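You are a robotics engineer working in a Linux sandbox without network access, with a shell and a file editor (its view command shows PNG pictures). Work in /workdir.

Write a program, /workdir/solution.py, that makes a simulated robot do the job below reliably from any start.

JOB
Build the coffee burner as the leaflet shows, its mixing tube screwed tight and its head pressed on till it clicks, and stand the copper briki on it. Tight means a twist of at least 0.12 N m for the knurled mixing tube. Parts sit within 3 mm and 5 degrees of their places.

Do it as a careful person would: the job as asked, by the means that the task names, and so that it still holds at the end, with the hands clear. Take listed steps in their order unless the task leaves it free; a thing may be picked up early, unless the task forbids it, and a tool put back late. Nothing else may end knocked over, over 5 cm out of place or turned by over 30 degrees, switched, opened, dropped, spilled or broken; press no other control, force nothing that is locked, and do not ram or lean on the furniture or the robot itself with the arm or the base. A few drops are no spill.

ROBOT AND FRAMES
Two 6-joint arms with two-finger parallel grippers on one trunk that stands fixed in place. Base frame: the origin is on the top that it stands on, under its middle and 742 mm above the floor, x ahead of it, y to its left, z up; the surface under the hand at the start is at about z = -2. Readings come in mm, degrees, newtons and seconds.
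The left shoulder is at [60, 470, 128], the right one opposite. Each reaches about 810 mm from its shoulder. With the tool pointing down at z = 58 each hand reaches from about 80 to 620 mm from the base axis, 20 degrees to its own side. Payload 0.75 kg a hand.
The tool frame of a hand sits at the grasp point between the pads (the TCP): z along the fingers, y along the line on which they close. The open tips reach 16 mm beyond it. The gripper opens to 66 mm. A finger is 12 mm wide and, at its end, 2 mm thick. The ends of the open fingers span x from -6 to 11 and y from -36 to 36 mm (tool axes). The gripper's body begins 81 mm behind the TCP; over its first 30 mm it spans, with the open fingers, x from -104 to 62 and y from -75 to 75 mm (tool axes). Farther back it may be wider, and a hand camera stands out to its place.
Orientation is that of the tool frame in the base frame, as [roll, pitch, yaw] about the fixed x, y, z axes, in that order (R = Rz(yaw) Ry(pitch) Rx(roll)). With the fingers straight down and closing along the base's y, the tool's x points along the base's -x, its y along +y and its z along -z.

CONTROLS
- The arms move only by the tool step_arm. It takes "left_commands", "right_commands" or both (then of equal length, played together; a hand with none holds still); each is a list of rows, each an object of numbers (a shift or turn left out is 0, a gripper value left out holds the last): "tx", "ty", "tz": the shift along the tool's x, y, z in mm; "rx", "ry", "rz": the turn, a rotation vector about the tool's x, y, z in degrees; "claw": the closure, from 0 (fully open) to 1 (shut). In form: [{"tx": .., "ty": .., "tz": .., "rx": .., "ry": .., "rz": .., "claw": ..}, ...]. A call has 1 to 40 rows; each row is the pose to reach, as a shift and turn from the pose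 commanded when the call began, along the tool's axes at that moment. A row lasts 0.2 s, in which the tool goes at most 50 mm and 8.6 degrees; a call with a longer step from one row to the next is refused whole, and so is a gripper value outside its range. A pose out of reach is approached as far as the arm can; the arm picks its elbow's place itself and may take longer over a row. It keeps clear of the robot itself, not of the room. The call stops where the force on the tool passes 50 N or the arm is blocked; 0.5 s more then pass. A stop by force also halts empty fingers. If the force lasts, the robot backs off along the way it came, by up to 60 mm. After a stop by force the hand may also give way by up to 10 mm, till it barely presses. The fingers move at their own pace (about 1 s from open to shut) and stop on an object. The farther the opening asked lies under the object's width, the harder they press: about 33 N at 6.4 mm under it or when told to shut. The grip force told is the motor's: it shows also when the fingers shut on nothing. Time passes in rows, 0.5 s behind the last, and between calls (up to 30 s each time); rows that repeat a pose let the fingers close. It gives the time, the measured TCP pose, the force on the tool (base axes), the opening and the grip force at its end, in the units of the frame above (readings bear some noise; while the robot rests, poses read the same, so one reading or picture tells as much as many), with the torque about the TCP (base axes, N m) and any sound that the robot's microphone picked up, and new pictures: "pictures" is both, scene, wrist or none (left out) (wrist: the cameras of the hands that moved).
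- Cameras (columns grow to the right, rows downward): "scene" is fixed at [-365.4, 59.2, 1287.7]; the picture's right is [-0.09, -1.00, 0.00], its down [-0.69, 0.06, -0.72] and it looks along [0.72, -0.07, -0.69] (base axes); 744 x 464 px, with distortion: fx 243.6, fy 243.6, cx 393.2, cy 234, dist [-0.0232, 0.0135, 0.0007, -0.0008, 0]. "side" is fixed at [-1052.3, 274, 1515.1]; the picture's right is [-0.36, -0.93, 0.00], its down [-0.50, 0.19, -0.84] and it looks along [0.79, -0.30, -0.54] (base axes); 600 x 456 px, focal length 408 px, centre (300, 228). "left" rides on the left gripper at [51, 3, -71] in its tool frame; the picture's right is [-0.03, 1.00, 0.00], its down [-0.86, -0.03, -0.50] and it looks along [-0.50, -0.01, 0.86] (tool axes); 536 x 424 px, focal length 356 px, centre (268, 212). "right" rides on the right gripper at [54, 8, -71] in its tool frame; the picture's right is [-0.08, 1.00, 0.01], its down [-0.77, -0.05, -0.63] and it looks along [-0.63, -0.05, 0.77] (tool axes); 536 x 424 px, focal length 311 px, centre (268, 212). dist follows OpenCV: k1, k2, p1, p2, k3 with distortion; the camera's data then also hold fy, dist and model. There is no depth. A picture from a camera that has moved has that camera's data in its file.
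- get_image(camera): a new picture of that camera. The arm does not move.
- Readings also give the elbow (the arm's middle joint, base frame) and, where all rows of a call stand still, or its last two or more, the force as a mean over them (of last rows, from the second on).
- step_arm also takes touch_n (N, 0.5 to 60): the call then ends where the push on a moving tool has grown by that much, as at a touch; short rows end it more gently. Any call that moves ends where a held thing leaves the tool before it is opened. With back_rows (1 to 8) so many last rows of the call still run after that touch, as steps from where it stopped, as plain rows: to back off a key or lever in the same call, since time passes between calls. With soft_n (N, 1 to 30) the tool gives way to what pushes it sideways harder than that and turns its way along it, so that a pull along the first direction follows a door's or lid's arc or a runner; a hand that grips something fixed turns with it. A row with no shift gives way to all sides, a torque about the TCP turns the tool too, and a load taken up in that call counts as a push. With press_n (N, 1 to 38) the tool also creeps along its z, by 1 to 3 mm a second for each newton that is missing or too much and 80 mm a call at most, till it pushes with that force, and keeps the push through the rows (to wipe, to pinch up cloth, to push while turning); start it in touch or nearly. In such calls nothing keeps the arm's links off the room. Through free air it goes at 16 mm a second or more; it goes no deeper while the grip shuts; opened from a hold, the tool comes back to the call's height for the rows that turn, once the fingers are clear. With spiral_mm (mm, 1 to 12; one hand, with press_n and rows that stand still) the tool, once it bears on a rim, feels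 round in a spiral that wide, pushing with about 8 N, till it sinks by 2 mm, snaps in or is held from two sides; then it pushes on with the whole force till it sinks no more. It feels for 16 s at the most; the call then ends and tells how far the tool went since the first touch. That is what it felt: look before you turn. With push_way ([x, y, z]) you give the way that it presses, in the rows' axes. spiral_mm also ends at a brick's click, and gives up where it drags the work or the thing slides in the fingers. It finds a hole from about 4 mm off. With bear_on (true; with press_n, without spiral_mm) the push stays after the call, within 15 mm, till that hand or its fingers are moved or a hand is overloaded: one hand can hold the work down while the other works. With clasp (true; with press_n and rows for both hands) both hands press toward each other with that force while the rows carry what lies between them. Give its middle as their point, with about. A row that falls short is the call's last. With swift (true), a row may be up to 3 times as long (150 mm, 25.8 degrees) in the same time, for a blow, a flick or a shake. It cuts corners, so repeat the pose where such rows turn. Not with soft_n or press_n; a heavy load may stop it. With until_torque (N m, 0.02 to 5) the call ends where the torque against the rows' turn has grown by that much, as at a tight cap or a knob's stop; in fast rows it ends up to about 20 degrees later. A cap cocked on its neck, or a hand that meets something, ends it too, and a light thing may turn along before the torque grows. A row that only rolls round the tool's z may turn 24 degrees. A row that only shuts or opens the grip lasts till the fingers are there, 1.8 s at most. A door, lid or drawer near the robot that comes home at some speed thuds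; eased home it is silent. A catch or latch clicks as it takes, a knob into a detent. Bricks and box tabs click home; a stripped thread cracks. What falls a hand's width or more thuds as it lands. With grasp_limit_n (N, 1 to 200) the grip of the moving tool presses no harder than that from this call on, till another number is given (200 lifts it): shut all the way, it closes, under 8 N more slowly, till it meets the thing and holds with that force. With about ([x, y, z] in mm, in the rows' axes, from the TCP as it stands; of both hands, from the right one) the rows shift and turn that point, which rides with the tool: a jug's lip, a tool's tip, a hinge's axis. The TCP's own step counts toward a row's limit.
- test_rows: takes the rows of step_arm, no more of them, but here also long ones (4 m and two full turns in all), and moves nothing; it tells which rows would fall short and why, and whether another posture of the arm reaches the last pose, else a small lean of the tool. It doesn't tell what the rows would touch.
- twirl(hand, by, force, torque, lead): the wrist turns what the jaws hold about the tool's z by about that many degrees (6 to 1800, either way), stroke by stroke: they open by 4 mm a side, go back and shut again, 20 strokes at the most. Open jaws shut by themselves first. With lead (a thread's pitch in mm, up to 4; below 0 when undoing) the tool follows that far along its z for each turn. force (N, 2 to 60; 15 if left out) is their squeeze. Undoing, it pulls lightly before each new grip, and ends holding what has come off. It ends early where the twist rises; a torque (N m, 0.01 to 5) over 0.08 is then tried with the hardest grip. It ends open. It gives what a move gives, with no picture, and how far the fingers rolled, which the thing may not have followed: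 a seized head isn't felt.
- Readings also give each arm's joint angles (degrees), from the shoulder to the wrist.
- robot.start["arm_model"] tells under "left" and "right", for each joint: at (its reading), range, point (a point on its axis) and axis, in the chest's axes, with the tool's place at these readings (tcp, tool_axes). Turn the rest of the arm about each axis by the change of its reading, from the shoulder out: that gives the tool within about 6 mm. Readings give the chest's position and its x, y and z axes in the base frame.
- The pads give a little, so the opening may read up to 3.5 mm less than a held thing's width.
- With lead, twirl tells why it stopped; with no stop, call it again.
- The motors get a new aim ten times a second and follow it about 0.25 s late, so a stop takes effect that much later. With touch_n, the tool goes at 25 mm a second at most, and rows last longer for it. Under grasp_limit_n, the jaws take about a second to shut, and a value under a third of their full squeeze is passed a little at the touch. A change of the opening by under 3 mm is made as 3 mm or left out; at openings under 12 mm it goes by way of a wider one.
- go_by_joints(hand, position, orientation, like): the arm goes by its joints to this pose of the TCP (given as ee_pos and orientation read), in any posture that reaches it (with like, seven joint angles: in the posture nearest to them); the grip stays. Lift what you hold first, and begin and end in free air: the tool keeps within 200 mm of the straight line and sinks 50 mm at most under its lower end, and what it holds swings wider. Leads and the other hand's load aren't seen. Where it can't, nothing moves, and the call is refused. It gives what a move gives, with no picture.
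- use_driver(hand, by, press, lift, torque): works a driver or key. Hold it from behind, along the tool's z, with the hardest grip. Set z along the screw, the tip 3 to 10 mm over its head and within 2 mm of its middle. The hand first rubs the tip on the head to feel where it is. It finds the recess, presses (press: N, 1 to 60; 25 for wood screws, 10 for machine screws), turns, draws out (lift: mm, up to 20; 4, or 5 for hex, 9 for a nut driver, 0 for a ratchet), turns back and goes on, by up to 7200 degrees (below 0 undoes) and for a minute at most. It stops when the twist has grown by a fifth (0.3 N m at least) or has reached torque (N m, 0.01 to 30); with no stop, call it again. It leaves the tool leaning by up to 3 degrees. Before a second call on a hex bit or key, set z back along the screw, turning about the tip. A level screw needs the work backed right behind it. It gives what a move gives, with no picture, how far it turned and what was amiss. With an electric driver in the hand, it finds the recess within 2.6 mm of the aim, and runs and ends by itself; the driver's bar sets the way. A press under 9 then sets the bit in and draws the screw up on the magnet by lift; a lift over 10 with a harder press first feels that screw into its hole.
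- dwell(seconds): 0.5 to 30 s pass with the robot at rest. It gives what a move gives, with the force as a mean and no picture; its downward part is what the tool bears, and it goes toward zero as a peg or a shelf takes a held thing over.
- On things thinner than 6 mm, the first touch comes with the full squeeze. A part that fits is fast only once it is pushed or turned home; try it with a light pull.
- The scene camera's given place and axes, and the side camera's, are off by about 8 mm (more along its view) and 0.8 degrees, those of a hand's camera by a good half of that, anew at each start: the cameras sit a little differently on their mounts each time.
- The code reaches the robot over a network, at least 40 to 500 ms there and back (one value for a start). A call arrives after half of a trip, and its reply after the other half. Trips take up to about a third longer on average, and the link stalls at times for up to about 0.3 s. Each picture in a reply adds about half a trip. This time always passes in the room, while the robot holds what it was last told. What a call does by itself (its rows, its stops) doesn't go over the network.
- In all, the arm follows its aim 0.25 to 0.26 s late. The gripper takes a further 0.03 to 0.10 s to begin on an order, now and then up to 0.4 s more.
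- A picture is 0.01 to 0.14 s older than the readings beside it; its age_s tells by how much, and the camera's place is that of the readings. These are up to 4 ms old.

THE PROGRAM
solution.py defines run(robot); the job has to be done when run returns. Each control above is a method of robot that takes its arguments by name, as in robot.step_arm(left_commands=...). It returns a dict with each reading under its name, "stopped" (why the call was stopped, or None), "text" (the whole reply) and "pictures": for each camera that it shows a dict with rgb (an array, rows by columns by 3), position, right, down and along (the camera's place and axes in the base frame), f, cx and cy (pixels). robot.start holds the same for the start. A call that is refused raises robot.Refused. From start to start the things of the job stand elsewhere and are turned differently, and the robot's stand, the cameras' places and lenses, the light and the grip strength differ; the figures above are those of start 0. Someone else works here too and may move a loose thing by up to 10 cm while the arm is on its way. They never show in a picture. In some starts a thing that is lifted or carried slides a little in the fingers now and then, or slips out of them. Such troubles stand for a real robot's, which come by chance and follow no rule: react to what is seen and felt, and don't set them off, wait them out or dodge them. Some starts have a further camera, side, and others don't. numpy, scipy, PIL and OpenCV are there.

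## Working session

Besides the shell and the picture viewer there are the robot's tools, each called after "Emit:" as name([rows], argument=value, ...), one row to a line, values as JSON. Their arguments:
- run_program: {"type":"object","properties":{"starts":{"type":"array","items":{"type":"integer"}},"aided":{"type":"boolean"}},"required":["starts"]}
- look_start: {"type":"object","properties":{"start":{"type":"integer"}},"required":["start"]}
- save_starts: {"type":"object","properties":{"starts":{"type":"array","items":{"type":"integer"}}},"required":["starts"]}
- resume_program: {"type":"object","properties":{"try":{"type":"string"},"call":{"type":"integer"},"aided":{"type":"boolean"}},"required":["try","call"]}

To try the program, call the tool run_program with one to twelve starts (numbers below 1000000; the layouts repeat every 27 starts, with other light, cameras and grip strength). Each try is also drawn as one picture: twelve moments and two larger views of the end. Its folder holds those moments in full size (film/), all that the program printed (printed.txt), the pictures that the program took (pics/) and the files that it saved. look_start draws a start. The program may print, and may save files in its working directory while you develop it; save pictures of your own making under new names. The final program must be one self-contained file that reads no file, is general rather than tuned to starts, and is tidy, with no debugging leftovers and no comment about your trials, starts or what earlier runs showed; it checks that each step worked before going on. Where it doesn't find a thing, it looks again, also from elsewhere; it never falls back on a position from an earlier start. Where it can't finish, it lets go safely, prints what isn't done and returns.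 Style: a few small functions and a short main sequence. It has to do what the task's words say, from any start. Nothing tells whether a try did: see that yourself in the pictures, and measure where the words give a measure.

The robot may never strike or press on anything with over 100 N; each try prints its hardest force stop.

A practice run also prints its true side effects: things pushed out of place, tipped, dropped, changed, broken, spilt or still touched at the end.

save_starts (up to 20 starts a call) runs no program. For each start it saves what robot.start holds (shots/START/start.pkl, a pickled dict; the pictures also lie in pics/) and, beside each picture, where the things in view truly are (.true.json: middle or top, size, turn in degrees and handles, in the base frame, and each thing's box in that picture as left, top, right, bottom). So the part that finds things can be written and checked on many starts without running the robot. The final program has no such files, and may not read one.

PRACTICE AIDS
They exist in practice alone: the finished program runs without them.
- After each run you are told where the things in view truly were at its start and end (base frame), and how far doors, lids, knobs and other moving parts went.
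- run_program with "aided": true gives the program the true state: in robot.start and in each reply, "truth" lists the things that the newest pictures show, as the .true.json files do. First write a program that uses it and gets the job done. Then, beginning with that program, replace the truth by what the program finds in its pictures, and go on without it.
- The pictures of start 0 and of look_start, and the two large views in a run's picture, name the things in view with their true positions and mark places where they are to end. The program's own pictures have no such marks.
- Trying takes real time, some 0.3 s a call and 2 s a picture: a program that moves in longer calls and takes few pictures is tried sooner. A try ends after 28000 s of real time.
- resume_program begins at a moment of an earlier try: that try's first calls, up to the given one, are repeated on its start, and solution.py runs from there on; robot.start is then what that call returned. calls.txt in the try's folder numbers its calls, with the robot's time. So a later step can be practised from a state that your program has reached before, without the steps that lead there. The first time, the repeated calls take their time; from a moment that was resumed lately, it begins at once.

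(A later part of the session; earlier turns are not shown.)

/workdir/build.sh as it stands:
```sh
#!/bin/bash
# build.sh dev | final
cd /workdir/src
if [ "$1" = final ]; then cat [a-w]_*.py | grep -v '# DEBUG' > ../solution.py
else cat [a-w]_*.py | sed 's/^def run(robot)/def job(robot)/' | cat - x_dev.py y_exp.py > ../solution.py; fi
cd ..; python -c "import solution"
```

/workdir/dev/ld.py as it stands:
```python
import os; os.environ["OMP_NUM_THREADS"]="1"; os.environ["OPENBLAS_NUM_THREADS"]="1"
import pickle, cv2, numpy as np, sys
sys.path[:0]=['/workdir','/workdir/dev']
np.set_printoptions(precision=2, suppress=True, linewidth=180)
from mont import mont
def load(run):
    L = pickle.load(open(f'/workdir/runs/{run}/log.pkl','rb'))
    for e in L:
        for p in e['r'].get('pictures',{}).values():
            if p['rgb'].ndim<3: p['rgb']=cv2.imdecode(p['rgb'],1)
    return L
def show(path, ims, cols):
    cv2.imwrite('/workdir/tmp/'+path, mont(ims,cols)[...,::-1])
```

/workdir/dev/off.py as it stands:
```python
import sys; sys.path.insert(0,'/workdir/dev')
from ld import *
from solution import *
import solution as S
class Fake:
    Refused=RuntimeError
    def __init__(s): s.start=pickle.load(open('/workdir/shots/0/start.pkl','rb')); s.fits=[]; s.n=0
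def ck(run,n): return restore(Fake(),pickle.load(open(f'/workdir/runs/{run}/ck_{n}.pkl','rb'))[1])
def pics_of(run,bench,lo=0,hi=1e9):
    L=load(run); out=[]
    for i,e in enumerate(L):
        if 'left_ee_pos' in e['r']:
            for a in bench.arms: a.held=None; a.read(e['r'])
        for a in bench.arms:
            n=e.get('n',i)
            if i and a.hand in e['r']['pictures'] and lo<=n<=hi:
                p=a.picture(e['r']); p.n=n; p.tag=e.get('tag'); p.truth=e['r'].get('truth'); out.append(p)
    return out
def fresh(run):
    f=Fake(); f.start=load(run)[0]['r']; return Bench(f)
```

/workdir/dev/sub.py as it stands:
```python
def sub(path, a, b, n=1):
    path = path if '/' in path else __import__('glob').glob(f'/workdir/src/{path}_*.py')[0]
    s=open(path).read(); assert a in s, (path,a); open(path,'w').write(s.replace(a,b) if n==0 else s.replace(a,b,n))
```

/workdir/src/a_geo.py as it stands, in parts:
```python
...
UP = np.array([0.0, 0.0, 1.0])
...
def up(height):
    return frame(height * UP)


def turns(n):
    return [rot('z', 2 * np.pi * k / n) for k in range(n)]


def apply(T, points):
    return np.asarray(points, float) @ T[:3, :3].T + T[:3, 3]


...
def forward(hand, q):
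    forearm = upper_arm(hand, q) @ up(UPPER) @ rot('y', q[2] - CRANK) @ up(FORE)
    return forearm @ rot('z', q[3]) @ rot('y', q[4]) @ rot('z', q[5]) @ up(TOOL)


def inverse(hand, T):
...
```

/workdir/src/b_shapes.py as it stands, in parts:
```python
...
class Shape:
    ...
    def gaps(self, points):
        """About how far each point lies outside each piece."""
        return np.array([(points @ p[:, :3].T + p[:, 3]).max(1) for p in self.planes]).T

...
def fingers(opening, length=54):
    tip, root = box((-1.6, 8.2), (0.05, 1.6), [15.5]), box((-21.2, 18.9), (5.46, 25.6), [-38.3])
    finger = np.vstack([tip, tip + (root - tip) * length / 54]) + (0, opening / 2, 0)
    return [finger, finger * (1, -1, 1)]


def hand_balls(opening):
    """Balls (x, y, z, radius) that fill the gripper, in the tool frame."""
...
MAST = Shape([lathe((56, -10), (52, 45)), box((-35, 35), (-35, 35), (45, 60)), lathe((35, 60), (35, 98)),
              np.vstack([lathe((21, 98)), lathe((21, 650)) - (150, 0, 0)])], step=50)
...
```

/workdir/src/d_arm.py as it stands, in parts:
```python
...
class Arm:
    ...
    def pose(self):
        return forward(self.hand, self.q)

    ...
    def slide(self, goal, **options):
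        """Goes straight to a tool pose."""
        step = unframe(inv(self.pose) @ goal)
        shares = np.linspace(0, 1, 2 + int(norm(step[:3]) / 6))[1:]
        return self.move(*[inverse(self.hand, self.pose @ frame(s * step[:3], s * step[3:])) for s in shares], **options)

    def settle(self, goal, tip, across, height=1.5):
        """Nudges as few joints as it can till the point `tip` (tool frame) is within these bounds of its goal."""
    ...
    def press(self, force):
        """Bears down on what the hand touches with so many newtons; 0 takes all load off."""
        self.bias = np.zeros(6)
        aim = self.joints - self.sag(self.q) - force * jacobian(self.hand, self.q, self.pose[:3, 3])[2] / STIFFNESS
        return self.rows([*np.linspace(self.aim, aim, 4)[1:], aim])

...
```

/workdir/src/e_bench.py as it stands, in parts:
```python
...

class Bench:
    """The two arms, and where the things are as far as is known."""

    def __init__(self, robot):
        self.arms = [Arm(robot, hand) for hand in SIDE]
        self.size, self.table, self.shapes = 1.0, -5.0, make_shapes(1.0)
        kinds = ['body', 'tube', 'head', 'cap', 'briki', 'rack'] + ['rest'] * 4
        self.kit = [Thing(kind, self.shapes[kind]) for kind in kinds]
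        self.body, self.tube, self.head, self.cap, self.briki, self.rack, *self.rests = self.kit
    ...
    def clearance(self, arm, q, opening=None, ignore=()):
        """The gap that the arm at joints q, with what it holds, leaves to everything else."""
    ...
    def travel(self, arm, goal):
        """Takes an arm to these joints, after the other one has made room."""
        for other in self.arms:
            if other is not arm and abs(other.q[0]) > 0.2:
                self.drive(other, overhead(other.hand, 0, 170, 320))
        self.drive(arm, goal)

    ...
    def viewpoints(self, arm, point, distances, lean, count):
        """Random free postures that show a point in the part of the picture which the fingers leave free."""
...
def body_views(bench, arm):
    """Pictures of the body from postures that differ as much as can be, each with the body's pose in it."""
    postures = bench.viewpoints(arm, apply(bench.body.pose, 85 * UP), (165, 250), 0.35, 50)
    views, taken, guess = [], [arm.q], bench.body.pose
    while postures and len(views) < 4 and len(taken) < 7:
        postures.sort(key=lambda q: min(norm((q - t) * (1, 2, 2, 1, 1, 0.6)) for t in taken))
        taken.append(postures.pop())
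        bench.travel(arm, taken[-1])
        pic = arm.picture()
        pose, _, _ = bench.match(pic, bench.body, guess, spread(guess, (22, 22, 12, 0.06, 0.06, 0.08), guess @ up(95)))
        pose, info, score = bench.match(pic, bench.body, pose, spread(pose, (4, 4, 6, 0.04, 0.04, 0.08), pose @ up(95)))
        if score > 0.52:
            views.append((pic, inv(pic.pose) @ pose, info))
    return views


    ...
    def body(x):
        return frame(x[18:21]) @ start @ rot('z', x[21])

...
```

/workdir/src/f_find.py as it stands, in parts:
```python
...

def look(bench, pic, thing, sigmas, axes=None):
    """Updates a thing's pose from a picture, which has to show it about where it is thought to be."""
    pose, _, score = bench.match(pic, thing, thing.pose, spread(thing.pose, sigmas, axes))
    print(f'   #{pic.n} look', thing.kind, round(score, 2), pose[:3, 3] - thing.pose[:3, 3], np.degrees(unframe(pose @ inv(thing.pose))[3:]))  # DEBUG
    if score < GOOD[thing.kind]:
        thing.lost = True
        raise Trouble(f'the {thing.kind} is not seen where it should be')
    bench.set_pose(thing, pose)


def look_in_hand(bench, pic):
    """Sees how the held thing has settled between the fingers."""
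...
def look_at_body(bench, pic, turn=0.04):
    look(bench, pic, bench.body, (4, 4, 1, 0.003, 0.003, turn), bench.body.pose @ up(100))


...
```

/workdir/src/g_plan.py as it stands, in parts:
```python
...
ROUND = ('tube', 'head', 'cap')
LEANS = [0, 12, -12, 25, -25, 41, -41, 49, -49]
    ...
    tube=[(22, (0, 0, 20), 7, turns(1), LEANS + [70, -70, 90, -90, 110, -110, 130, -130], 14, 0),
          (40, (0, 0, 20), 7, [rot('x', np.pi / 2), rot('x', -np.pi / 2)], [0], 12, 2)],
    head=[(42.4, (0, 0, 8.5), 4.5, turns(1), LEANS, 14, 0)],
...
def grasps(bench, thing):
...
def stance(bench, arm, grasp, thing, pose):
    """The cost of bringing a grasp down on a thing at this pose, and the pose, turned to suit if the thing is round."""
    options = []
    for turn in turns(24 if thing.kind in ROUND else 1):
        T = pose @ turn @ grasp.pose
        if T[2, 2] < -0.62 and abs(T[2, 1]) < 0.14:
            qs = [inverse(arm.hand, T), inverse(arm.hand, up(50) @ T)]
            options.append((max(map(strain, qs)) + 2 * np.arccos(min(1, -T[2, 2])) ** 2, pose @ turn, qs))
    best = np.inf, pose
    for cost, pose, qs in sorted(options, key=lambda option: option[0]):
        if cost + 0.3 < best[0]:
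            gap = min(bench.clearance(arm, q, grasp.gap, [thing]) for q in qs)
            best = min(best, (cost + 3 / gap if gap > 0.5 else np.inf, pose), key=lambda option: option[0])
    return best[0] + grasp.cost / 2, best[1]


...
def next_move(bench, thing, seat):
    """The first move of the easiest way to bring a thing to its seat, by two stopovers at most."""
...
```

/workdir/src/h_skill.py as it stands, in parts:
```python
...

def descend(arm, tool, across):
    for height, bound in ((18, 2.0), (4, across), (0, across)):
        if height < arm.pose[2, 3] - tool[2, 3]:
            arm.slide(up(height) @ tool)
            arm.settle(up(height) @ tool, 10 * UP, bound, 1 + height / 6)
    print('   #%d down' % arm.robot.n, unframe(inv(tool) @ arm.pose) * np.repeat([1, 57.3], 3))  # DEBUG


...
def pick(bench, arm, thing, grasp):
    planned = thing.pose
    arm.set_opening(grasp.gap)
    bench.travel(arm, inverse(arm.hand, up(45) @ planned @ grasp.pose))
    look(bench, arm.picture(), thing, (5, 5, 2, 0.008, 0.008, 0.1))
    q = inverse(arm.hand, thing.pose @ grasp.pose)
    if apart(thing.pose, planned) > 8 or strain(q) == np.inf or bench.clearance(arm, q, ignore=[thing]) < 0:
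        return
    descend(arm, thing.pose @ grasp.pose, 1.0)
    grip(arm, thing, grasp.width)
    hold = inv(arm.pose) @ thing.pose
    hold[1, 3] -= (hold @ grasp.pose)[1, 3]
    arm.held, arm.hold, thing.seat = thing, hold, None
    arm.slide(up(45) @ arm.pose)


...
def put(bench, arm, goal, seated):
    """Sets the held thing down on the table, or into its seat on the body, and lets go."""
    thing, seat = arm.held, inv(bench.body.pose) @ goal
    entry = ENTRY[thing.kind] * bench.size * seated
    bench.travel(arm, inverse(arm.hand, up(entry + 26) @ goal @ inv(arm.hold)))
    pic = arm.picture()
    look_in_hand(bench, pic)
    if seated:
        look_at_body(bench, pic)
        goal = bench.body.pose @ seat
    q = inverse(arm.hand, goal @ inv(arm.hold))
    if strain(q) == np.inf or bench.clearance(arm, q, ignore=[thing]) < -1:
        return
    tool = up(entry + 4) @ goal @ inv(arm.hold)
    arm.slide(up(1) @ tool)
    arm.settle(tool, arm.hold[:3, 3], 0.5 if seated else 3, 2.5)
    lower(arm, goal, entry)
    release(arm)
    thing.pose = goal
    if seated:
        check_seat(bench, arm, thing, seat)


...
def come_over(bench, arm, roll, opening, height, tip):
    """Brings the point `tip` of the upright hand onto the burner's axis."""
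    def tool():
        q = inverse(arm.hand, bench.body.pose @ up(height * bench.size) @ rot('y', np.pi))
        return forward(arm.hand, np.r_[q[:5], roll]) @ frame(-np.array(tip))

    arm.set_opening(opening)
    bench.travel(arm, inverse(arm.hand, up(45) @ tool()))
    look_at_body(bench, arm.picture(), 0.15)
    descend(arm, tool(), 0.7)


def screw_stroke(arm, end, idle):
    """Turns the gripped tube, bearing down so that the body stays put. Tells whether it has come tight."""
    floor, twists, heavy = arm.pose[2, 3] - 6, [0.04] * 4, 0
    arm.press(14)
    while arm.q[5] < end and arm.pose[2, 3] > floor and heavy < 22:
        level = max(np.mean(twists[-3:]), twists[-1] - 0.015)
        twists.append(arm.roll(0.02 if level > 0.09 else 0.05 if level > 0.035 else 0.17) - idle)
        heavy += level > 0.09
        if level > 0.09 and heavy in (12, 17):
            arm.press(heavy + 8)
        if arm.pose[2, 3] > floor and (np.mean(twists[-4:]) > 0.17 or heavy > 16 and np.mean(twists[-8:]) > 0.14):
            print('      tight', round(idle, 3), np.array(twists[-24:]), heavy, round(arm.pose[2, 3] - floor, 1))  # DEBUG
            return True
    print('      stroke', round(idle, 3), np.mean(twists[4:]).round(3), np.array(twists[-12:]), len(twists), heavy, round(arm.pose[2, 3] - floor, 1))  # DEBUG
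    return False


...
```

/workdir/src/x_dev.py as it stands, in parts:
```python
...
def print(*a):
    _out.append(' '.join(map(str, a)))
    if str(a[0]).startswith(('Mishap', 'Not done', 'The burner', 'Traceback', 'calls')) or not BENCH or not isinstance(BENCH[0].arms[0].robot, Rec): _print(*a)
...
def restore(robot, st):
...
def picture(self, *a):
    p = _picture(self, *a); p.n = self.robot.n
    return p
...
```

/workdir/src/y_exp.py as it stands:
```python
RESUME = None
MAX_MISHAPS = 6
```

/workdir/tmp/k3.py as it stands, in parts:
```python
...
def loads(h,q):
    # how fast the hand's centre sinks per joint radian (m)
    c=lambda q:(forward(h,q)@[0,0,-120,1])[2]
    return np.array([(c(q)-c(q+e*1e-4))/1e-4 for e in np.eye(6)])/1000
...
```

Emit:
run_program(starts=[9,6,8,1], aided=true)

```text
start 9: the program ran to its end; ended at 578 s after 295 calls; force stops 0; side effects: none; picture: runs/023_start9/film.png
truly, at the start (base frame, mm): burner body middle [254.0, 60.0, 49.0], turned 29.0 degrees; flame cap middle [117.0, 201.0, -1.0], turned 123.0 degrees; pot rest middle [321.0, -165.0, 32.0], turned -175.0 degrees; pot rest middle [324.0, -201.0, 32.0], turned -175.0 degrees; pot rest middle [327.0, -237.0, 32.0], turned -175.0 degrees; pot rest middle [330.0, -273.0, 32.0], turned -175.0 degrees; copper briki middle [166.0, -189.0, 37.0], turned 13.0 degrees; knurled mixing tube middle [88.0, 26.0, 4.0], turned -73.0 degrees; burner head middle [-3.0, 192.0, 1.0], turned -151.0 degrees; leaflet middle [513.0, -70.0, 132.0], turned -95.0 degrees; pot rest rack middle [311.0, -220.0, 4.0], turned -175.0 degrees
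truly, at the end (base frame, mm): burner body middle [254.0, 60.0, 49.0], turned 29.0 degrees; flame cap middle [117.0, 201.0, -1.0], turned 123.0 degrees; pot rest middle [321.0, -165.0, 32.0], turned -175.0 degrees; pot rest middle [324.0, -201.0, 32.0], turned -175.0 degrees; pot rest middle [327.0, -237.0, 32.0], turned -175.0 degrees; pot rest middle [330.0, -273.0, 32.0], turned -175.0 degrees; copper briki middle [166.0, -189.0, 37.0], turned 13.0 degrees; knurled mixing tube middle [88.0, 26.0, 4.0], turned -73.0 degrees; burner head middle [-3.0, 192.0, 1.0], turned -151.0 degrees; pot rest rack middle [311.0, -220.0, 4.0], turned -175.0 degrees; leaflet middle [513.0, -70.0, 132.0], turned -95.0 degrees
Mishap: no grasp brings the tube to its seat
Mishap: no grasp brings the tube to its seat
Mishap: no grasp brings the tube to its seat
Mishap: no grasp brings the tube to its seat
Mishap: no grasp brings the tube to its seat
Mishap: no grasp brings the tube to its seat
Mishap: no grasp brings the tube to its seat
Traceback line 1217, in run
    job(R)
    ~~~^^^
  File "solution.py", line 1091, in job
    while steps and persist(bench, steps[0][1]):
                    ~~~~~~~^^^^^^^^^^^^^^^^^^^^
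  File "solution.py", line 1079, in persist
    mishap(bench, attempt)  # DEBUG
    ~~~~~~^^^^^^^^^^^^^^^^
  File "solution.py", line 1177, in mishap
    if R.mishaps > MAX_MISHAPS: raise RuntimeError('too many mishaps')
                                ^^^^^^^^^^^^^^^^^^^^^^^^^^^^^^^^^^^^^^
RuntimeError: too many mishaps

calls 295 cpu 88

start 6: the program ran to its end; ended at 974 s after 556 calls; force stops 0; side effects: gazaki rest2 is still touched; picture: runs/023_start6/film.png
truly, at the start (base frame, mm): burner body middle [145.0, 99.0, 49.0], turned 36.0 degrees; flame cap middle [179.0, 398.0, 2.0], turned -157.0 degrees; pot rest middle [53.0, -284.0, 33.0], turned -39.0 degrees; pot rest middle [74.0, -258.0, 33.0], turned -39.0 degrees; pot rest middle [96.0, -232.0, 33.0], turned -39.0 degrees; pot rest middle [117.0, -207.0, 33.0], turned -39.0 degrees; copper briki middle [223.0, -104.0, 37.0], turned 21.0 degrees; knurled mixing tube middle [-4.0, -82.0, 7.0], turned -26.0 degrees; burner head middle [200.0, 260.0, 4.0], turned 83.0 degrees; leaflet middle [454.0, -8.0, 136.0], turned -94.0 degrees; pot rest rack middle [95.0, -254.0, 6.0], turned -39.0 degrees; ouzo glass middle [562.0, -489.0, 48.0], turned -32.0 degrees
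truly, at the end (base frame, mm): burner body middle [144.0, 101.0, 49.0], turned 36.0 degrees; flame cap middle [144.0, 101.0, 126.0], turned 155.0 degrees; pot rest middle [53.0, -285.0, 33.0], turned -40.0 degrees; pot rest middle [74.0, -260.0, 33.0], turned -40.0 degrees; pot rest middle [128.0, 125.0, 157.0], turned 128.0 degrees; pot rest middle [171.0, 120.0, 113.0], turned 35.0 degrees; copper briki middle [223.0, -104.0, 37.0], turned 21.0 degrees; knurled mixing tube middle [144.0, 101.0, 101.0], turned 112.0 degrees; burner head middle [144.0, 101.0, 119.0], turned 52.0 degrees; leaflet middle [454.0, -8.0, 136.0], turned -94.0 degrees; pot rest rack middle [95.0, -255.0, 6.0], turned -40.0 degrees
Mishap: the body is not seen where it should be
Mishap: the body is not seen where it should be
Mishap: the body is not seen where it should be
Mishap: the body is not seen where it should be
Mishap: the body is not seen where it should be
Mishap: the body is not seen where it should be
Mishap: the body is not seen where it should be
Traceback line 1217, in run
    job(R)
    ~~~^^^
  File "solution.py", line 1091, in job
    while steps and persist(bench, steps[0][1]):
                    ~~~~~~~^^^^^^^^^^^^^^^^^^^^
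  File "solution.py", line 1079, in persist
    mishap(bench, attempt)  # DEBUG
    ~~~~~~^^^^^^^^^^^^^^^^
  File "solution.py", line 1177, in mishap
    if R.mishaps > MAX_MISHAPS: raise RuntimeError('too many mishaps')
                                ^^^^^^^^^^^^^^^^^^^^^^^^^^^^^^^^^^^^^^
RuntimeError: too many mishaps

calls 556 cpu 40

start 8: the program ran to its end; ended at 970 s after 626 calls; force stops 0; side effects: none; picture: runs/023_start8/film.png
truly, at the start (base frame, mm): burner body middle [283.0, -116.0, 49.0], turned 99.0 degrees; flame cap middle [261.0, 44.0, -2.0], turned -53.0 degrees; pot rest middle [27.0, -153.0, 31.0], turned -109.0 degrees; pot rest middle [62.0, -165.0, 31.0], turned -109.0 degrees; pot rest middle [97.0, -178.0, 31.0], turned -109.0 degrees; pot rest middle [132.0, -190.0, 31.0], turned -109.0 degrees; copper briki middle [269.0, -389.0, 36.0], turned -57.0 degrees; knurled mixing tube middle [176.0, 179.0, 2.0], turned 34.0 degrees; burner head middle [119.0, -38.0, -1.0], turned -97.0 degrees; cappuccino cup middle [529.0, 506.0, 24.0], turned -56.0 degrees; wine jug middle [447.0, 794.0, 53.0], turned -33.0 degrees; pot rest rack middle [74.0, -186.0, 2.0], turned -109.0 degrees; leaflet middle [494.0, -45.0, 130.0], turned -80.0 degrees
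truly, at the end (base frame, mm): burner body middle [283.0, -118.0, 49.0], turned 99.0 degrees; flame cap middle [283.0, -118.0, 135.0], turned -64.0 degrees; pot rest middle [278.0, -83.0, 120.0], turned 100.0 degrees; pot rest middle [248.0, -123.0, 120.0], turned -171.0 degrees; pot rest middle [290.0, -153.0, 121.0], turned -81.0 degrees; pot rest middle [317.0, -111.0, 120.0], turned 9.0 degrees; copper briki middle [275.0, -76.0, 200.0], turned 99.0 degrees; knurled mixing tube middle [283.0, -118.0, 107.0], turned 154.0 degrees; burner head middle [283.0, -118.0, 127.0], turned -125.0 degrees; cappuccino cup middle [529.0, 506.0, 24.0], turned -56.0 degrees
The burner is built and the briki is on it.
calls 626 cpu 24

start 1: the program ran to its end; ended at 1056 s after 563 calls; force stops 0; side effects: none; picture: runs/023_start1/film.png
truly, at the start (base frame, mm): burner body middle [143.0, -5.0, 50.0], turned 97.0 degrees; flame cap middle [316.0, 202.0, 2.0], turned -67.0 degrees; pot rest middle [79.0, -108.0, 33.0], turned -107.0 degrees; pot rest middle [112.0, -118.0, 33.0], turned -107.0 degrees; pot rest middle [145.0, -127.0, 33.0], turned -107.0 degrees; pot rest middle [178.0, -137.0, 33.0], turned -107.0 degrees; copper briki middle [198.0, -298.0, 38.0], turned -31.0 degrees; knurled mixing tube middle [228.0, 125.0, 7.0], turned 69.0 degrees; burner head middle [2.0, 144.0, 3.0], turned 170.0 degrees; cappuccino cup middle [473.0, 552.0, 29.0], turned -58.0 degrees; ouzo glass middle [609.0, -427.0, 52.0], turned -19.0 degrees; leaflet middle [470.0, -77.0, 124.0], turned -77.0 degrees; pot rest rack middle [125.0, -136.0, 6.0], turned -107.0 degrees
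truly, at the end (base frame, mm): burner body middle [143.0, -6.0, 50.0], turned 97.0 degrees; flame cap middle [143.0, -6.0, 130.0], turned -68.0 degrees; pot rest middle [109.0, -10.0, 116.0], turned -173.0 degrees; pot rest middle [146.0, -38.0, 116.0], turned -83.0 degrees; pot rest middle [177.0, -2.0, 116.0], turned 7.0 degrees; pot rest middle [139.0, 27.0, 116.0], turned 97.0 degrees; copper briki middle [139.0, 33.0, 189.0], turned 97.0 degrees; knurled mixing tube middle [143.0, -6.0, 103.0], turned 53.0 degrees; burner head middle [143.0, -6.0, 122.0], turned -141.0 degrees; cappuccino cup middle [473.0, 552.0, 29.0], turned -58.0 degrees
Mishap: the briki does not sit right
The burner is built and the briki is on it.
calls 563 cpu 26
```

```bash
cd /workdir; for r in 023_start1 023_start8 023_start6; do echo == $r; grep -E "stroke|tight|press|heard" runs/$r/out.txt | cut -c1-200; done; tail -32 runs/023_start1/out.txt | cut -c1-130; grep -n -B8 -m1 Mishap runs/023_start6/out.txt | cut -c1-150
```

```text
== 023_start1
== #113 tighten right 31
      stroke 0.07 0.03 [ 0.06  0.04  0.02  0.03  0.04  0.02  0.03  0.03  0.01  0.04  0.04 -0.02] 42 0 4.4
      stroke 0.101 0.01 [-0.    0.03 -0.01  0.04  0.02  0.01  0.01 -0.    0.02  0.02 -0.    0.01] 35 0 4.2
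      stroke 0.098 0.006 [ 0.   -0.03  0.    0.    0.01  0.03  0.01 -0.04  0.   -0.02  0.    0.01] 35 0 3.2
      tight 0.092 [ 0.03  0.02  0.04  0.03  0.02 -0.    0.02  0.01  0.02 -0.02  0.03 -0.01  0.02  0.01  0.03  0.06  0.09  0.09  0.07  0.05  0.09  0.21  0.22  0.2 ] 2 4.5
== #363 press right 31
      press 12 [-0.8, 1.0, 10.4] [  2.99  -0.36 139.45]
      press 20 [0.9, 5.5, 21.3] [  3.16  -0.37 137.09]
   #378 heard: snap
      press 27 [-0.8, 4.6, 26.9] [  2.83  -0.11 133.23]
      press 33 [-0.7, -1.3, 21.5] [  2.85  -0.06 133.23]
== 023_start8
== #119 tighten right 31
      stroke 0.073 0.049 [ 0.1   0.05  0.03  0.07  0.03  0.11  0.08  0.07 -0.    0.08  0.02  0.05] 65 2 4.6
      stroke 0.094 0.017 [-0.01  0.07  0.03  0.03  0.03  0.03 -0.03  0.03  0.03  0.04 -0.01  0.05] 37 0 4.7
      stroke 0.081 0.044 [ 0.06  0.05  0.04  0.02  0.06  0.03  0.05  0.07  0.03  0.03  0.07 -0.  ] 72 2 4.3
      tight 0.07 [ 0.04  0.04  0.1   0.08  0.01  0.06  0.05  0.05  0.03 -0.05  0.05  0.01  0.06  0.05  0.09  0.06  0.08  0.13  0.17  0.15  0.16  0.15  0.21  0.18] 6 4.7
== #453 press right 31
      press 12 [-1.1, -0.8, 11.8] [  3.02  -2.15 139.26]
      press 20 [0.7, 2.3, 18.3] [  3.18  -2.4  137.84]
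   #463 heard: snap
      press 27 [-0.2, -1.3, 21.2] [  3.09  -2.07 133.33]
      press 33 [0.7, 2.2, 22.9] [  3.19  -1.99 133.32]
== 023_start6
== #118 tighten left 31
      stroke 0.088 -0.001 [ 0.02  0.02  0.02  0.01  0.03  0.    0.01  0.02 -0.03 -0.05  0.    0.  ] 34 0 4.8
      stroke 0.082 0.003 [-0.02  0.01 -0.02 -0.01  0.04  0.01 -0.   -0.    0.01  0.03  0.02  0.05] 34 0 5.0
      stroke 0.085 -0.01 [-0.01 -0.    0.04 -0.03 -0.02 -0.02  0.03 -0.03 -0.   -0.01 -0.02  0.04] 34 0 4.6
      tight 0.095 [ 0.04  0.04  0.04  0.04  0.01 -0.01  0.05  0.01  0.04  0.08  0.12  0.05  0.1   0.08  0.11  0.11  0.2   0.27] 5 5.7
== #338 press left 31
   #347 heard: snap
      press 12 [0.3, -1.0, 10.1] [ -1.7   -2.85 134.71]
      press 20 [-0.4, 0.3, 18.4] [ -1.68  -2.76 133.45]
   #504 over [-0.16  0.11 23.37] [-0.52 -0.14  0.48] [-0.6, -2.7, 0.2]
   #505 sunk [-0.04 -0.04 14.46] [-1.59  0.09  0.55] [0.5, -0.2, 1.9]
   #506 down [-0.   -0.99  2.61] [-3.14  0.41  0.54] [-0.6, -4.5, 6.3]
   #511 look body 0.91 [ 0.19  0.08 -0.22] [ 0.01  0.01 -0.04]
   #511 look rest 0.67 [-0.57 -0.49 -0.14] [-2.44  0.83  0.2 ]
   seat rest [ 0.42 -0.62 -0.14 -1.1  -2.32  0.2 ]
== #511 briki cost 0.8 right lean 12 w 49.9 to [137.07  -5.02 146.8 ]
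   #514 look briki 0.86 [-6.08  1.02  1.14] [ 0.09 -0.06  0.14]
   #517 down [-0.32 -0.34  0.97 -0.09 -0.02  0.21]
   #518 grip 48.2 -1.7
   #522 in hand briki 0.75 [-0.45 -0.48  0.31] [-0.49  0.57 -0.4 ]
   #522 look body 0.85 [-1.   -0.09 -0.  ] [ 0.01  0.01 -0.2 ]
   #530 over [-0.14  0.01  3.92] [-0.17 -1.09 -0.32] [1.4, 4.2, 0.5]
   #531 sunk [-0.25  1.03  1.39] [-0.34 -1.39 -0.36] [0.5, -4.2, 4.4]
   #536 look body 0.87 [-0.05 -0.1  -0.02] [ 0.   -0.    0.24]
   #536 look briki 0.83 [-1.72 -1.95  1.9 ] [-2.07  0.03 -1.  ]
   seat briki [-1.74  1.93  1.91  0.27  2.06 -1.  ]
Mishap: the briki does not sit right
   !! #536 ['taken'] [66.0, 65.8]
== #539 briki cost 0.7 left lean 12 w 49.9 to [136.02  -5.24 146.77]
   #545 look briki 0.85 [ 0.67  1.27 -0.06] [ 0.33 -0.22  0.19]
   #548 down [-0.11  0.09 -0.22 -0.12  0.03 -0.31]
   #549 grip 48.2 -1.7
   #552 in hand briki 0.75 [ 0.19 -0.43  0.88] [-1.32 -0.33 -0.97]
   #552 look body 0.75 [1.02 0.53 0.28] [-0.01 -0.01 -0.02]
   #554 over [0.45 0.22 2.94] [ 0.45 -0.13  0.14] [1.5, -6.0, 1.9]
   #555 sunk [ 0.87 -1.13  1.37] [ 0.36 -0.15  0.18] [-1.5, 5.7, 5.9]
   #560 look body 0.8 [-0.48 -0.03 -0.36] [ 0.01 -0.    0.1 ]
   #560 look briki 0.82 [ 1.45 -0.53  1.94] [-1.43 -0.23  0.08]
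   seat briki [-0.69 -1.37  1.94 -0.06  1.45  0.08]
The burner is built and the briki is on it.
calls 563 cpu 26
71-   #399 look rest 0.72 [-0.54  0.38  0.4 ] [ 0.19  0.22 -0.11]
72-   seat rest [-0.22  0.63  0.4   0.28  0.07 -0.11]
73-== #399 rest cost 6.6 right lean 41 w 3.7 to [117.42 140.21  79.44]
74-   #403 look rest 0.95 [ 2.05 -0.44 -1.04] [-0.03  0.02 -1.03]
75-   #407 down [ 0.01  0.22  0.12 -0.14  0.08  0.  ]
76-   #408 grip 2.6 -1.1
77-   #412 in hand rest 0.82 [-0.47  0.59  0.95] [ 1.02  0.91 -1.77]
78-   #412 look body 0.0 [0. 0. 0.] [-0. -0. -0.]
79:Mishap: the body is not seen where it should be
```

```bash
cd /workdir && grep -E "look body" runs/023_start6/out.txt | cut -c1-80 | head -14; python dev/sh.py 023_start6 104:118 388:412
```

```text
   #108 look body 0.82 [ 0.16 -0.35  0.01] [-0.    0.    0.04]
   #118 look body 0.85 [ 0.41 -0.18 -0.37] [0.04 0.01 0.1 ]
   #123 look body 0.83 [0.11 0.37 0.67] [-0.05 -0.02  0.  ]
   #176 look body 0.84 [-0.07  0.13 -0.3 ] [ 0.02 -0.01  0.08]
   #227 look body 0.84 [-0.21 -0.09 -0.11] [-0.   -0.01 -0.02]
   #278 look body 0.85 [-0.65  1.58  0.09] [ 0.   -0.01 -0.16]
   #311 look body 0.83 [ 0.27 -0.53  0.31] [-0.02  0.01 -0.11]
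   #322 look body 0.83 [-0.53 -0.22 -0.19] [-0.01  0.01  0.07]
   #338 look body 0.86 [-0.4   1.19 -0.14] [ 0.02  0.02 -0.14]
   #341 look body 0.86 [-0.04 -0.33  0.35] [-0.03 -0.01  0.05]
   #362 look body 0.89 [ 0.21  0.38 -0.42] [ 0.   -0.    0.01]
   #371 look body 0.87 [-0.21 -0.04  0.05] [ 0.01 -0.    0.02]
   #386 look body 0.89 [-0.23 -0.23  0.02] [0.02 0.05 0.05]
   #399 look body 0.89 [-0.03 -0.47 -0.34] [ 0.    0.   -0.47]
```

View /workdir/tmp/a.png

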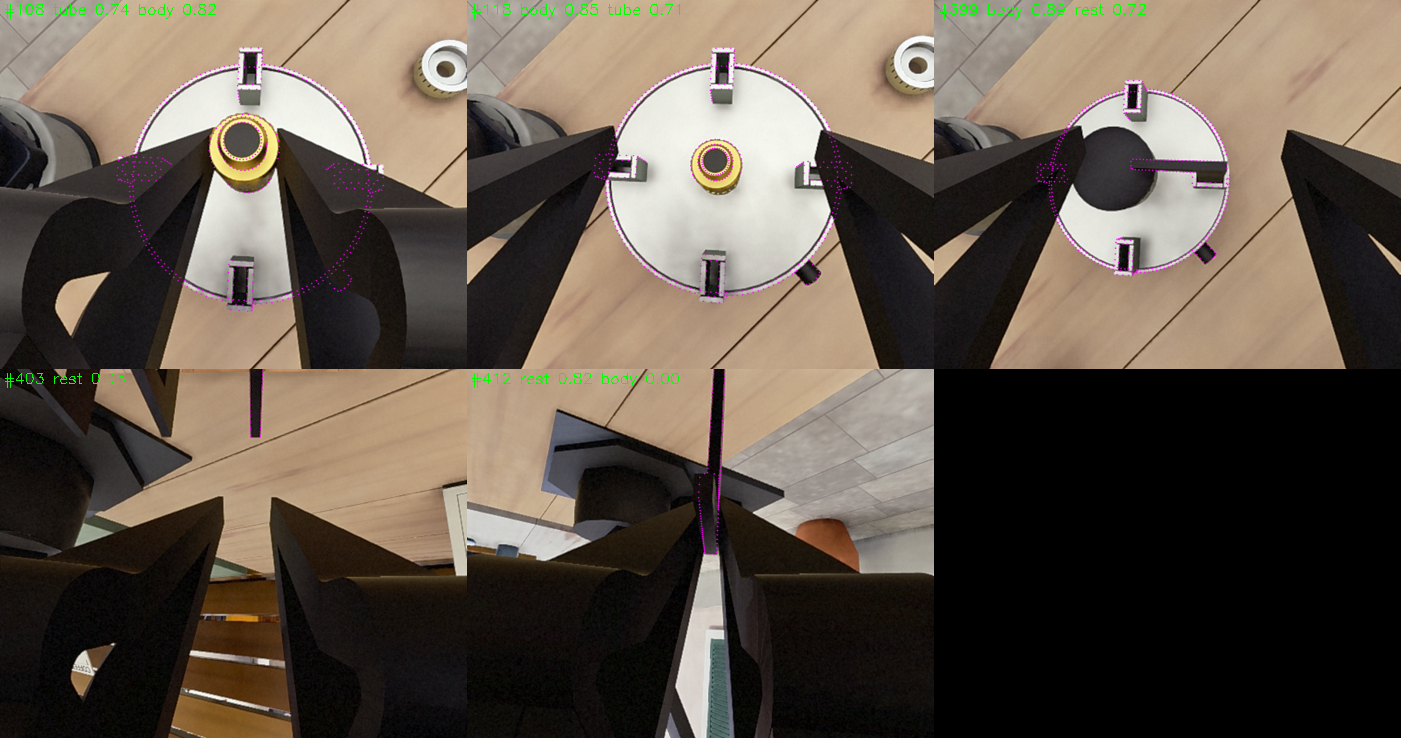

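```bash
cd /workdir && cat > dev/why.py <<'E'
import sys; sys.path.insert(0,'/workdir/dev')
from off import *
def at(run,n): return restore(Fake(),pickle.loads(pickle.load(open(f'/workdir/runs/{run}/states.pkl','rb'))[n]))
def why(b,thing,top=8):
    out=[]
    for arm in b.arms:
        for g in grasps(b,thing):
            for turn in turns(24 if thing.kind in ROUND else 1):
                T=thing.pose@turn@g.pose
                if T[2,2]<-0.5 and abs(T[2,1])<0.3:
                    qs=[inverse(arm.hand,T),inverse(arm.hand,up(50)@T)]
                    st=max(map(strain,qs))
                    if st<np.inf:
                        bl=hand_balls(g.gap); gg=MAST.gaps(apply(T,bl[:,:3]))-bl[:,3:]; i,j=np.unravel_index(gg.argmin(),gg.shape)
                        out.append((round(min(b.clearance(arm,q,g.gap,[thing]) for q in qs),1),arm.hand,round(g.width),round(np.degrees(np.arccos(-T[2,2]))),round(T[2,1],2),round(st,1),round(gg.min(),1),bl[i].round().tolist(),j))
    for o in sorted(out)[::-1][:top]: print(*o)
if __name__=='__main__':
    b=at(sys.argv[1],int(sys.argv[2])); print([np.degrees(a.offset).round(1) for a in b.arms],b.body.pose[:3,3]); why(b,getattr(b,sys.argv[3]),14)
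E
grep -m1 "tube cost" runs/023_start9/out.txt; python dev/why.py 023_start9 90 tube
```

```text
== #90 tube cost inf left lean 0 w 22.1 to [257.63  60.01  88.09]
[array([ 1.1, -0. , -0.2, -1.9,  0.1,  1.4]), array([-1.1, -0.2,  0.3,  2.3, -0.7, -3.3])] [257.63  60.01  -7.04]
9.9 right 22 25 0.26 2.0 9.9 [-17.0, 34.0, -44.0, 11.0] 1
9.7 right 22 25 -0.26 0.4 11.1 [16.0, -34.0, -44.0, 11.0] 0
8.9 right 22 25 -0.26 2.0 8.9 [18.0, -37.0, -55.0, 13.0] 1
8.7 left 22 25 -0.26 0.2 11.1 [16.0, -34.0, -44.0, 11.0] 0
8.0 right 22 25 0.26 0.2 11.7 [-17.0, 34.0, -44.0, 11.0] 0
8.0 left 22 43 -0.26 1.7 12.1 [-6.0, -25.0, -6.0, 5.0] 0
6.5 right 22 15 0.26 0.2 6.5 [0.0, 56.0, -95.0, 23.0] 2
5.9 right 22 43 0.26 0.5 12.3 [10.0, 25.0, -6.0, 5.0] 0
5.7 right 22 43 -0.26 0.6 12.1 [-6.0, -25.0, -6.0, 5.0] 0
4.5 right 22 15 -0.26 0.6 6.7 [0.0, -56.0, -95.0, 23.0] 2
4.3 left 22 25 -0.26 0.4 8.9 [18.0, -37.0, -55.0, 13.0] 1
3.8 right 22 51 0.26 0.6 11.7 [10.0, 25.0, -6.0, 5.0] 0
2.9 left 22 15 -0.26 0.1 6.7 [0.0, -56.0, -95.0, 23.0] 2
0.4 right 40 15 0.0 0.3 2.7 [-82.0, 0.0, -127.0, 35.0] 3
```

```bash
cd /workdir && python - <<'E'
import sys; sys.path.insert(0,'dev')
from sub import sub
sub('g',"""          (40, (0, 0, 20), 7,""","""          (22, (0, 0, 20), 5, turns(1), LEANS, 10, 2),
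          (40, (0, 0, 20), 7,""")
sub('g',"""    options = []
    for turn""","""    options, tips = [], np.vstack(fingers(grasp.gap))
    for turn""")
sub('g',"abs(T[2, 1]) < 0.14:","apply(T, tips)[:, 2].min() > apply(pose, thing.shape.corners)[:, 2].min() - 1:")
sub('f',"def look(bench, pic",'''def view(bench, arm, q, thing):
    """A picture of a thing from the joints q or, where it would be out of sight, from a posture near them."""
    middle = apply(thing.pose, thing.shape.pieces[0].mean(0))
    _, down, ahead = apply(inv(forward(arm.hand, q) @ arm.eye), middle)
    if down < -0.42 * ahead:
        q = min(bench.viewpoints(arm, middle, (150, 220), 0.35, 40), key=lambda p: unlike(p, q), default=q)
    bench.travel(arm, q)
    return arm.picture()


def look(bench, pic''')
sub('e',"class Bench:",'''def unlike(a, b):
    return norm((a - b) * (1, 2, 2, 1, 1, 0.6))


class Bench:''')
sub('e',"min(norm((q - t) * (1, 2, 2, 1, 1, 0.6)) for t in taken)","min(unlike(q, t) for t in taken)")
sub('h',"""def descend(arm, tool, across):
""","""def descend(bench, arm, tool, across):
    bench.travel(arm, inverse(arm.hand, up(40) @ tool))
""")
sub('h',"""        if height < arm.pose[2, 3] - tool[2, 3]:
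            arm.slide(up(height) @ tool)
            arm.settle(up(height) @ tool, 10 * UP, bound, 1 + height / 6)""","""        arm.slide(up(height) @ tool)
        arm.settle(up(height) @ tool, 10 * UP, bound, 1 + height / 6)""")
sub('h',"""    bench.travel(arm, inverse(arm.hand, up(45) @ planned @ grasp.pose))
    look(bench, arm.picture(), thing,""","""    pic = view(bench, arm, inverse(arm.hand, up(45) @ planned @ grasp.pose), thing)
    look(bench, pic, thing,""")
sub('h',"descend(arm, thing","descend(bench, arm, thing")
sub('h',"descend(arm, tool()","descend(bench, arm, tool()")
sub('h',"""    bench.travel(arm, inverse(arm.hand, up(entry + 26) @ goal @ inv(arm.hold)))
    pic = arm.picture()
    look_in_hand(bench, pic)
    if seated:
        look_at_body(bench, pic)
        goal = bench.body.pose @ seat
""","""    over = inverse(arm.hand, up(entry + 26) @ goal @ inv(arm.hold))
    if seated:
        look_at_body(bench, view(bench, arm, over, bench.body))
        goal = bench.body.pose @ seat
    bench.travel(arm, over)
    look_in_hand(bench, arm.picture())
""")
sub('h',"""    pic = arm.picture()
    look_at_body(bench, pic, 0.15)
""","""    pic = view(bench, arm, arm.q, bench.body)
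    look_at_body(bench, pic, 0.15)
""")
sub('h',"heavy < 22","heavy < 26")
sub('h',"heavy in (12, 17):\n            arm.press(heavy + 8)","heavy in (12, 19):\n            arm.press(heavy + 7)")
sub('h',"(np.mean(twists[-4:]) > 0.17 or heavy > 16 and np.mean(twists[-8:]) > 0.14)","(np.mean(twists[-4:]) > 0.21 or heavy > 18 and np.mean(twists[-8:]) > 0.145)")
E
./build.sh; python - <<'E'
import sys; sys.path.insert(0,'/workdir/dev')
from why import *
b=at('023_start9',90); m=next_move(b,b.tube,up(94.8*b.size)); print(m.cost,m.arm.hand,m.grasp,m.goal)
E
```

```text
6.115011300488825 right Grasp(pose=array([[-0.66,  0.  , -0.75, 10.09],
       [ 0.  ,  1.  ,  0.  ,  0.  ],
       [ 0.75,  0.  , -0.66, 24.47],
       [ 0.  ,  0.  ,  0.  ,  1.  ]]), width=np.float64(22.075376059609443), gap=np.float64(32.07537605960944), cost=2) [[  0.49   0.87   0.   257.63]
 [ -0.87   0.49   0.    60.01]
 [  0.     0.     1.    88.09]
 [  0.     0.     0.     1.  ]]
```

```bash
cd /workdir && cat src/y_exp.py && ./build.sh && grep -c "def view" solution.py && ls runs | tail -5
```

```text
RESUME = None
MAX_MISHAPS = 6
2
021_start9
023_start1
023_start6
023_start8
023_start9
```

Emit:
run_program(starts=[9,6,44,45], aided=true)

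```text
start 9: the program ran to its end; ended at 616 s after 295 calls; force stops 0; side effects: none; picture: runs/024_start9/film.png
truly, at the start (base frame, mm): burner body middle [254.0, 60.0, 49.0], turned 29.0 degrees; flame cap middle [117.0, 201.0, -1.0], turned 123.0 degrees; pot rest middle [321.0, -165.0, 32.0], turned -175.0 degrees; pot rest middle [324.0, -201.0, 32.0], turned -175.0 degrees; pot rest middle [327.0, -237.0, 32.0], turned -175.0 degrees; pot rest middle [330.0, -273.0, 32.0], turned -175.0 degrees; copper briki middle [166.0, -189.0, 37.0], turned 13.0 degrees; knurled mixing tube middle [88.0, 26.0, 4.0], turned -73.0 degrees; burner head middle [-3.0, 192.0, 1.0], turned -151.0 degrees; leaflet middle [513.0, -70.0, 132.0], turned -95.0 degrees; pot rest rack middle [311.0, -220.0, 4.0], turned -175.0 degrees
truly, at the end (base frame, mm): burner body middle [183.0, 51.0, 49.0], turned 32.0 degrees; flame cap middle [117.0, 201.0, -1.0], turned 123.0 degrees; pot rest middle [321.0, -165.0, 32.0], turned -175.0 degrees; pot rest middle [324.0, -201.0, 32.0], turned -175.0 degrees; pot rest middle [327.0, -237.0, 32.0], turned -175.0 degrees; pot rest middle [330.0, -273.0, 32.0], turned -175.0 degrees; copper briki middle [166.0, -189.0, 37.0], turned 13.0 degrees; knurled mixing tube middle [88.0, 26.0, 4.0], turned -73.0 degrees; burner head middle [-3.0, 192.0, 1.0], turned -151.0 degrees; pot rest rack middle [311.0, -220.0, 4.0], turned -175.0 degrees; leaflet middle [513.0, -70.0, 132.0], turned -95.0 degrees
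Mishap: no grasp brings the tube to its seat
Mishap: no grasp brings the tube to its seat
Mishap: no grasp brings the tube to its seat
Mishap: no grasp brings the tube to its seat
Mishap: no grasp brings the tube to its seat
Mishap: no grasp brings the tube to its seat
Mishap: no grasp brings the tube to its seat
Traceback line 1232, in run
    job(R)
    ~~~^^^
  File "solution.py", line 1106, in job
    while steps and persist(bench, steps[0][1]):
                    ~~~~~~~^^^^^^^^^^^^^^^^^^^^
  File "solution.py", line 1094, in persist
    mishap(bench, attempt)  # DEBUG
    ~~~~~~^^^^^^^^^^^^^^^^
  File "solution.py", line 1192, in mishap
    if R.mishaps > MAX_MISHAPS: raise RuntimeError('too many mishaps')
                                ^^^^^^^^^^^^^^^^^^^^^^^^^^^^^^^^^^^^^^
RuntimeError: too many mishaps

calls 295 cpu 133

start 6: the program ran to its end; ended at 1221 s after 689 calls; force stops 0; side effects: gazaki briki is still touched; picture: runs/024_start6/film.png
truly, at the start (base frame, mm): burner body middle [145.0, 99.0, 49.0], turned 36.0 degrees; flame cap middle [179.0, 398.0, 2.0], turned -157.0 degrees; pot rest middle [53.0, -284.0, 33.0], turned -39.0 degrees; pot rest middle [74.0, -258.0, 33.0], turned -39.0 degrees; pot rest middle [96.0, -232.0, 33.0], turned -39.0 degrees; pot rest middle [117.0, -207.0, 33.0], turned -39.0 degrees; copper briki middle [223.0, -104.0, 37.0], turned 21.0 degrees; knurled mixing tube middle [-4.0, -82.0, 7.0], turned -26.0 degrees; burner head middle [200.0, 260.0, 4.0], turned 83.0 degrees; leaflet middle [454.0, -8.0, 136.0], turned -94.0 degrees; pot rest rack middle [95.0, -254.0, 6.0], turned -39.0 degrees; ouzo glass middle [562.0, -489.0, 48.0], turned -32.0 degrees
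truly, at the end (base frame, mm): burner body middle [144.0, 99.0, 49.0], turned 37.0 degrees; flame cap middle [144.0, 99.0, 126.0], turned 156.0 degrees; pot rest middle [164.0, 72.0, 113.0], turned -53.0 degrees; pot rest middle [116.0, 80.0, 114.0], turned -143.0 degrees; pot rest middle [124.0, 126.0, 113.0], turned 128.0 degrees; copper briki middle [174.0, 118.0, 209.0], turned 36.0 degrees; knurled mixing tube middle [144.0, 99.0, 101.0], turned 117.0 degrees; burner head middle [144.0, 99.0, 119.0], turned 67.0 degrees; leaflet middle [454.0, -8.0, 136.0], turned -94.0 degrees; pot rest rack middle [94.0, -255.0, 6.0], turned -38.0 degrees; ouzo glass middle [562.0, -489.0, 48.0], turned -32.0 degrees
Mishap: the body is not seen where it should be
Mishap: the body is not seen where it should be
Mishap: the body is not seen where it should be
Mishap: the body is not seen where it should be
Mishap: the body is not seen where it should be
Mishap: the body is not seen where it should be
Mishap: the body is not seen where it should be
Traceback line 1232, in run
    job(R)
    ~~~^^^
  File "solution.py", line 1106, in job
    while steps and persist(bench, steps[0][1]):
                    ~~~~~~~^^^^^^^^^^^^^^^^^^^^
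  File "solution.py", line 1094, in persist
    mishap(bench, attempt)  # DEBUG
    ~~~~~~^^^^^^^^^^^^^^^^
  File "solution.py", line 1192, in mishap
    if R.mishaps > MAX_MISHAPS: raise RuntimeError('too many mishaps')
                                ^^^^^^^^^^^^^^^^^^^^^^^^^^^^^^^^^^^^^^
RuntimeError: too many mishaps

calls 689 cpu 126

start 44: the program ran to its end; ended at 704 s after 372 calls; force stops 0; side effects: none; picture: runs/024_start44/film.png
truly, at the start (base frame, mm): burner body middle [223.0, 36.0, 48.0], turned 31.0 degrees; flame cap middle [-12.0, 243.0, -3.0], turned -148.0 degrees; pot rest middle [163.0, -293.0, 30.0], turned -127.0 degrees; pot rest middle [193.0, -315.0, 30.0], turned -127.0 degrees; pot rest middle [222.0, -337.0, 30.0], turned -127.0 degrees; pot rest middle [251.0, -359.0, 30.0], turned -127.0 degrees; copper briki middle [132.0, -177.0, 35.0], turned 178.0 degrees; knurled mixing tube middle [121.0, 228.0, 2.0], turned 89.0 degrees; burner head middle [196.0, 404.0, -2.0], turned 95.0 degrees; leaflet middle [465.0, 52.0, 131.0], turned -90.0 degrees; pot rest rack middle [199.0, -337.0, 1.0], turned -127.0 degrees; ouzo glass middle [619.0, -444.0, 40.0], turned -100.0 degrees
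truly, at the end (base frame, mm): burner body middle [223.0, 36.0, 48.0], turned 31.0 degrees; flame cap middle [-12.0, 243.0, -3.0], turned -148.0 degrees; pot rest middle [163.0, -293.0, 30.0], turned -127.0 degrees; pot rest middle [193.0, -315.0, 30.0], turned -127.0 degrees; pot rest middle [222.0, -337.0, 30.0], turned -127.0 degrees; pot rest middle [251.0, -359.0, 30.0], turned -127.0 degrees; copper briki middle [132.0, -177.0, 35.0], turned 178.0 degrees; knurled mixing tube middle [222.0, 35.0, 116.0], turned 20.0 degrees; burner head middle [196.0, 404.0, -2.0], turned 95.0 degrees; pot rest rack middle [199.0, -337.0, 1.0], turned -127.0 degrees; cappuccino cup middle [440.0, 591.0, 23.0], turned -142.0 degrees
Mishap: the tube is not seen where it should be
Mishap: the tube is not seen where it should be
Mishap: the tube is not seen where it should be
Mishap: no grasp brings the tube to its seat
Mishap: no grasp brings the tube to its seat
Mishap: no grasp brings the tube to its seat
Mishap: no grasp brings the tube to its seat
Traceback line 1232, in run
    job(R)
    ~~~^^^
  File "solution.py", line 1106, in job
    while steps and persist(bench, steps[0][1]):
                    ~~~~~~~^^^^^^^^^^^^^^^^^^^^
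  File "solution.py", line 1094, in persist
    mishap(bench, attempt)  # DEBUG
    ~~~~~~^^^^^^^^^^^^^^^^
  File "solution.py", line 1192, in mishap
    if R.mishaps > MAX_MISHAPS: raise RuntimeError('too many mishaps')
                                ^^^^^^^^^^^^^^^^^^^^^^^^^^^^^^^^^^^^^^
RuntimeError: too many mishaps

calls 372 cpu 176

start 45: the program ran to its end; ended at 1021 s after 663 calls; force stops 0; side effects: gazaki rest2 is still touched; picture: runs/024_start45/film.png
truly, at the start (base frame, mm): burner body middle [243.0, 49.0, 54.0], turned 102.0 degrees; flame cap middle [214.0, 232.0, 4.0], turned -116.0 degrees; pot rest middle [198.0, -95.0, 37.0], turned -77.0 degrees; pot rest middle [233.0, -87.0, 37.0], turned -77.0 degrees; pot rest middle [269.0, -79.0, 37.0], turned -77.0 degrees; pot rest middle [304.0, -71.0, 37.0], turned -77.0 degrees; copper briki middle [193.0, -254.0, 42.0], turned 13.0 degrees; knurled mixing tube middle [125.0, 130.0, 9.0], turned 98.0 degrees; burner head middle [61.0, 293.0, 5.0], turned -109.0 degrees; pot rest rack middle [254.0, -97.0, 8.0], turned -77.0 degrees; leaflet middle [491.0, 72.0, 135.0], turned -88.0 degrees; ouzo glass middle [494.0, -407.0, 50.0], turned -103.0 degrees
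truly, at the end (base frame, mm): burner body middle [241.0, 51.0, 54.0], turned 102.0 degrees; flame cap middle [241.0, 51.0, 139.0], turned -139.0 degrees; pot rest middle [233.0, 86.0, 125.0], turned 102.0 degrees; pot rest middle [276.0, 60.0, 125.0], turned 12.0 degrees; pot rest middle [219.0, 467.0, 284.0], turned -90.0 degrees; pot rest middle [304.0, -71.0, 37.0], turned -76.0 degrees; copper briki middle [193.0, -254.0, 42.0], turned 13.0 degrees; knurled mixing tube middle [241.0, 51.0, 111.0], turned 129.0 degrees; burner head middle [241.0, 51.0, 131.0], turned -78.0 degrees; pot rest rack middle [254.0, -99.0, 8.0], turned -76.0 degrees; ouzo glass middle [494.0, -407.0, 50.0], turned -103.0 degrees; cappuccino cup middle [525.0, 578.0, 32.0], turned -137.0 degrees
Mishap: the rest does not go into its seat
Mishap: no grasp brings the rest to its seat
Traceback ^^^
  File "solution.py", line 1089, in persist
    find_lost(bench)
    ~~~~~~~~~^^^^^^^
  File "solution.py", line 739, in find_lost
    locate(bench, [pic for arm in bench.arms if not arm.held for pic in survey(bench, arm)])
    ~~~~~~^^^^^^^^^^^^^^^^^^^^^^^^^^^^^^^^^^^^^^^^^^^^^^^^^^^^^^^^^^^^^^^^^^^^^^^^^^^^^^^^^^
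  File "solution.py", line 1199, in locate
    if 'rest' in kinds: raise RuntimeError('rest lost')
                        ^^^^^^^^^^^^^^^^^^^^^^^^^^^^^^^
RuntimeError: rest lost

calls 663 cpu 26
```

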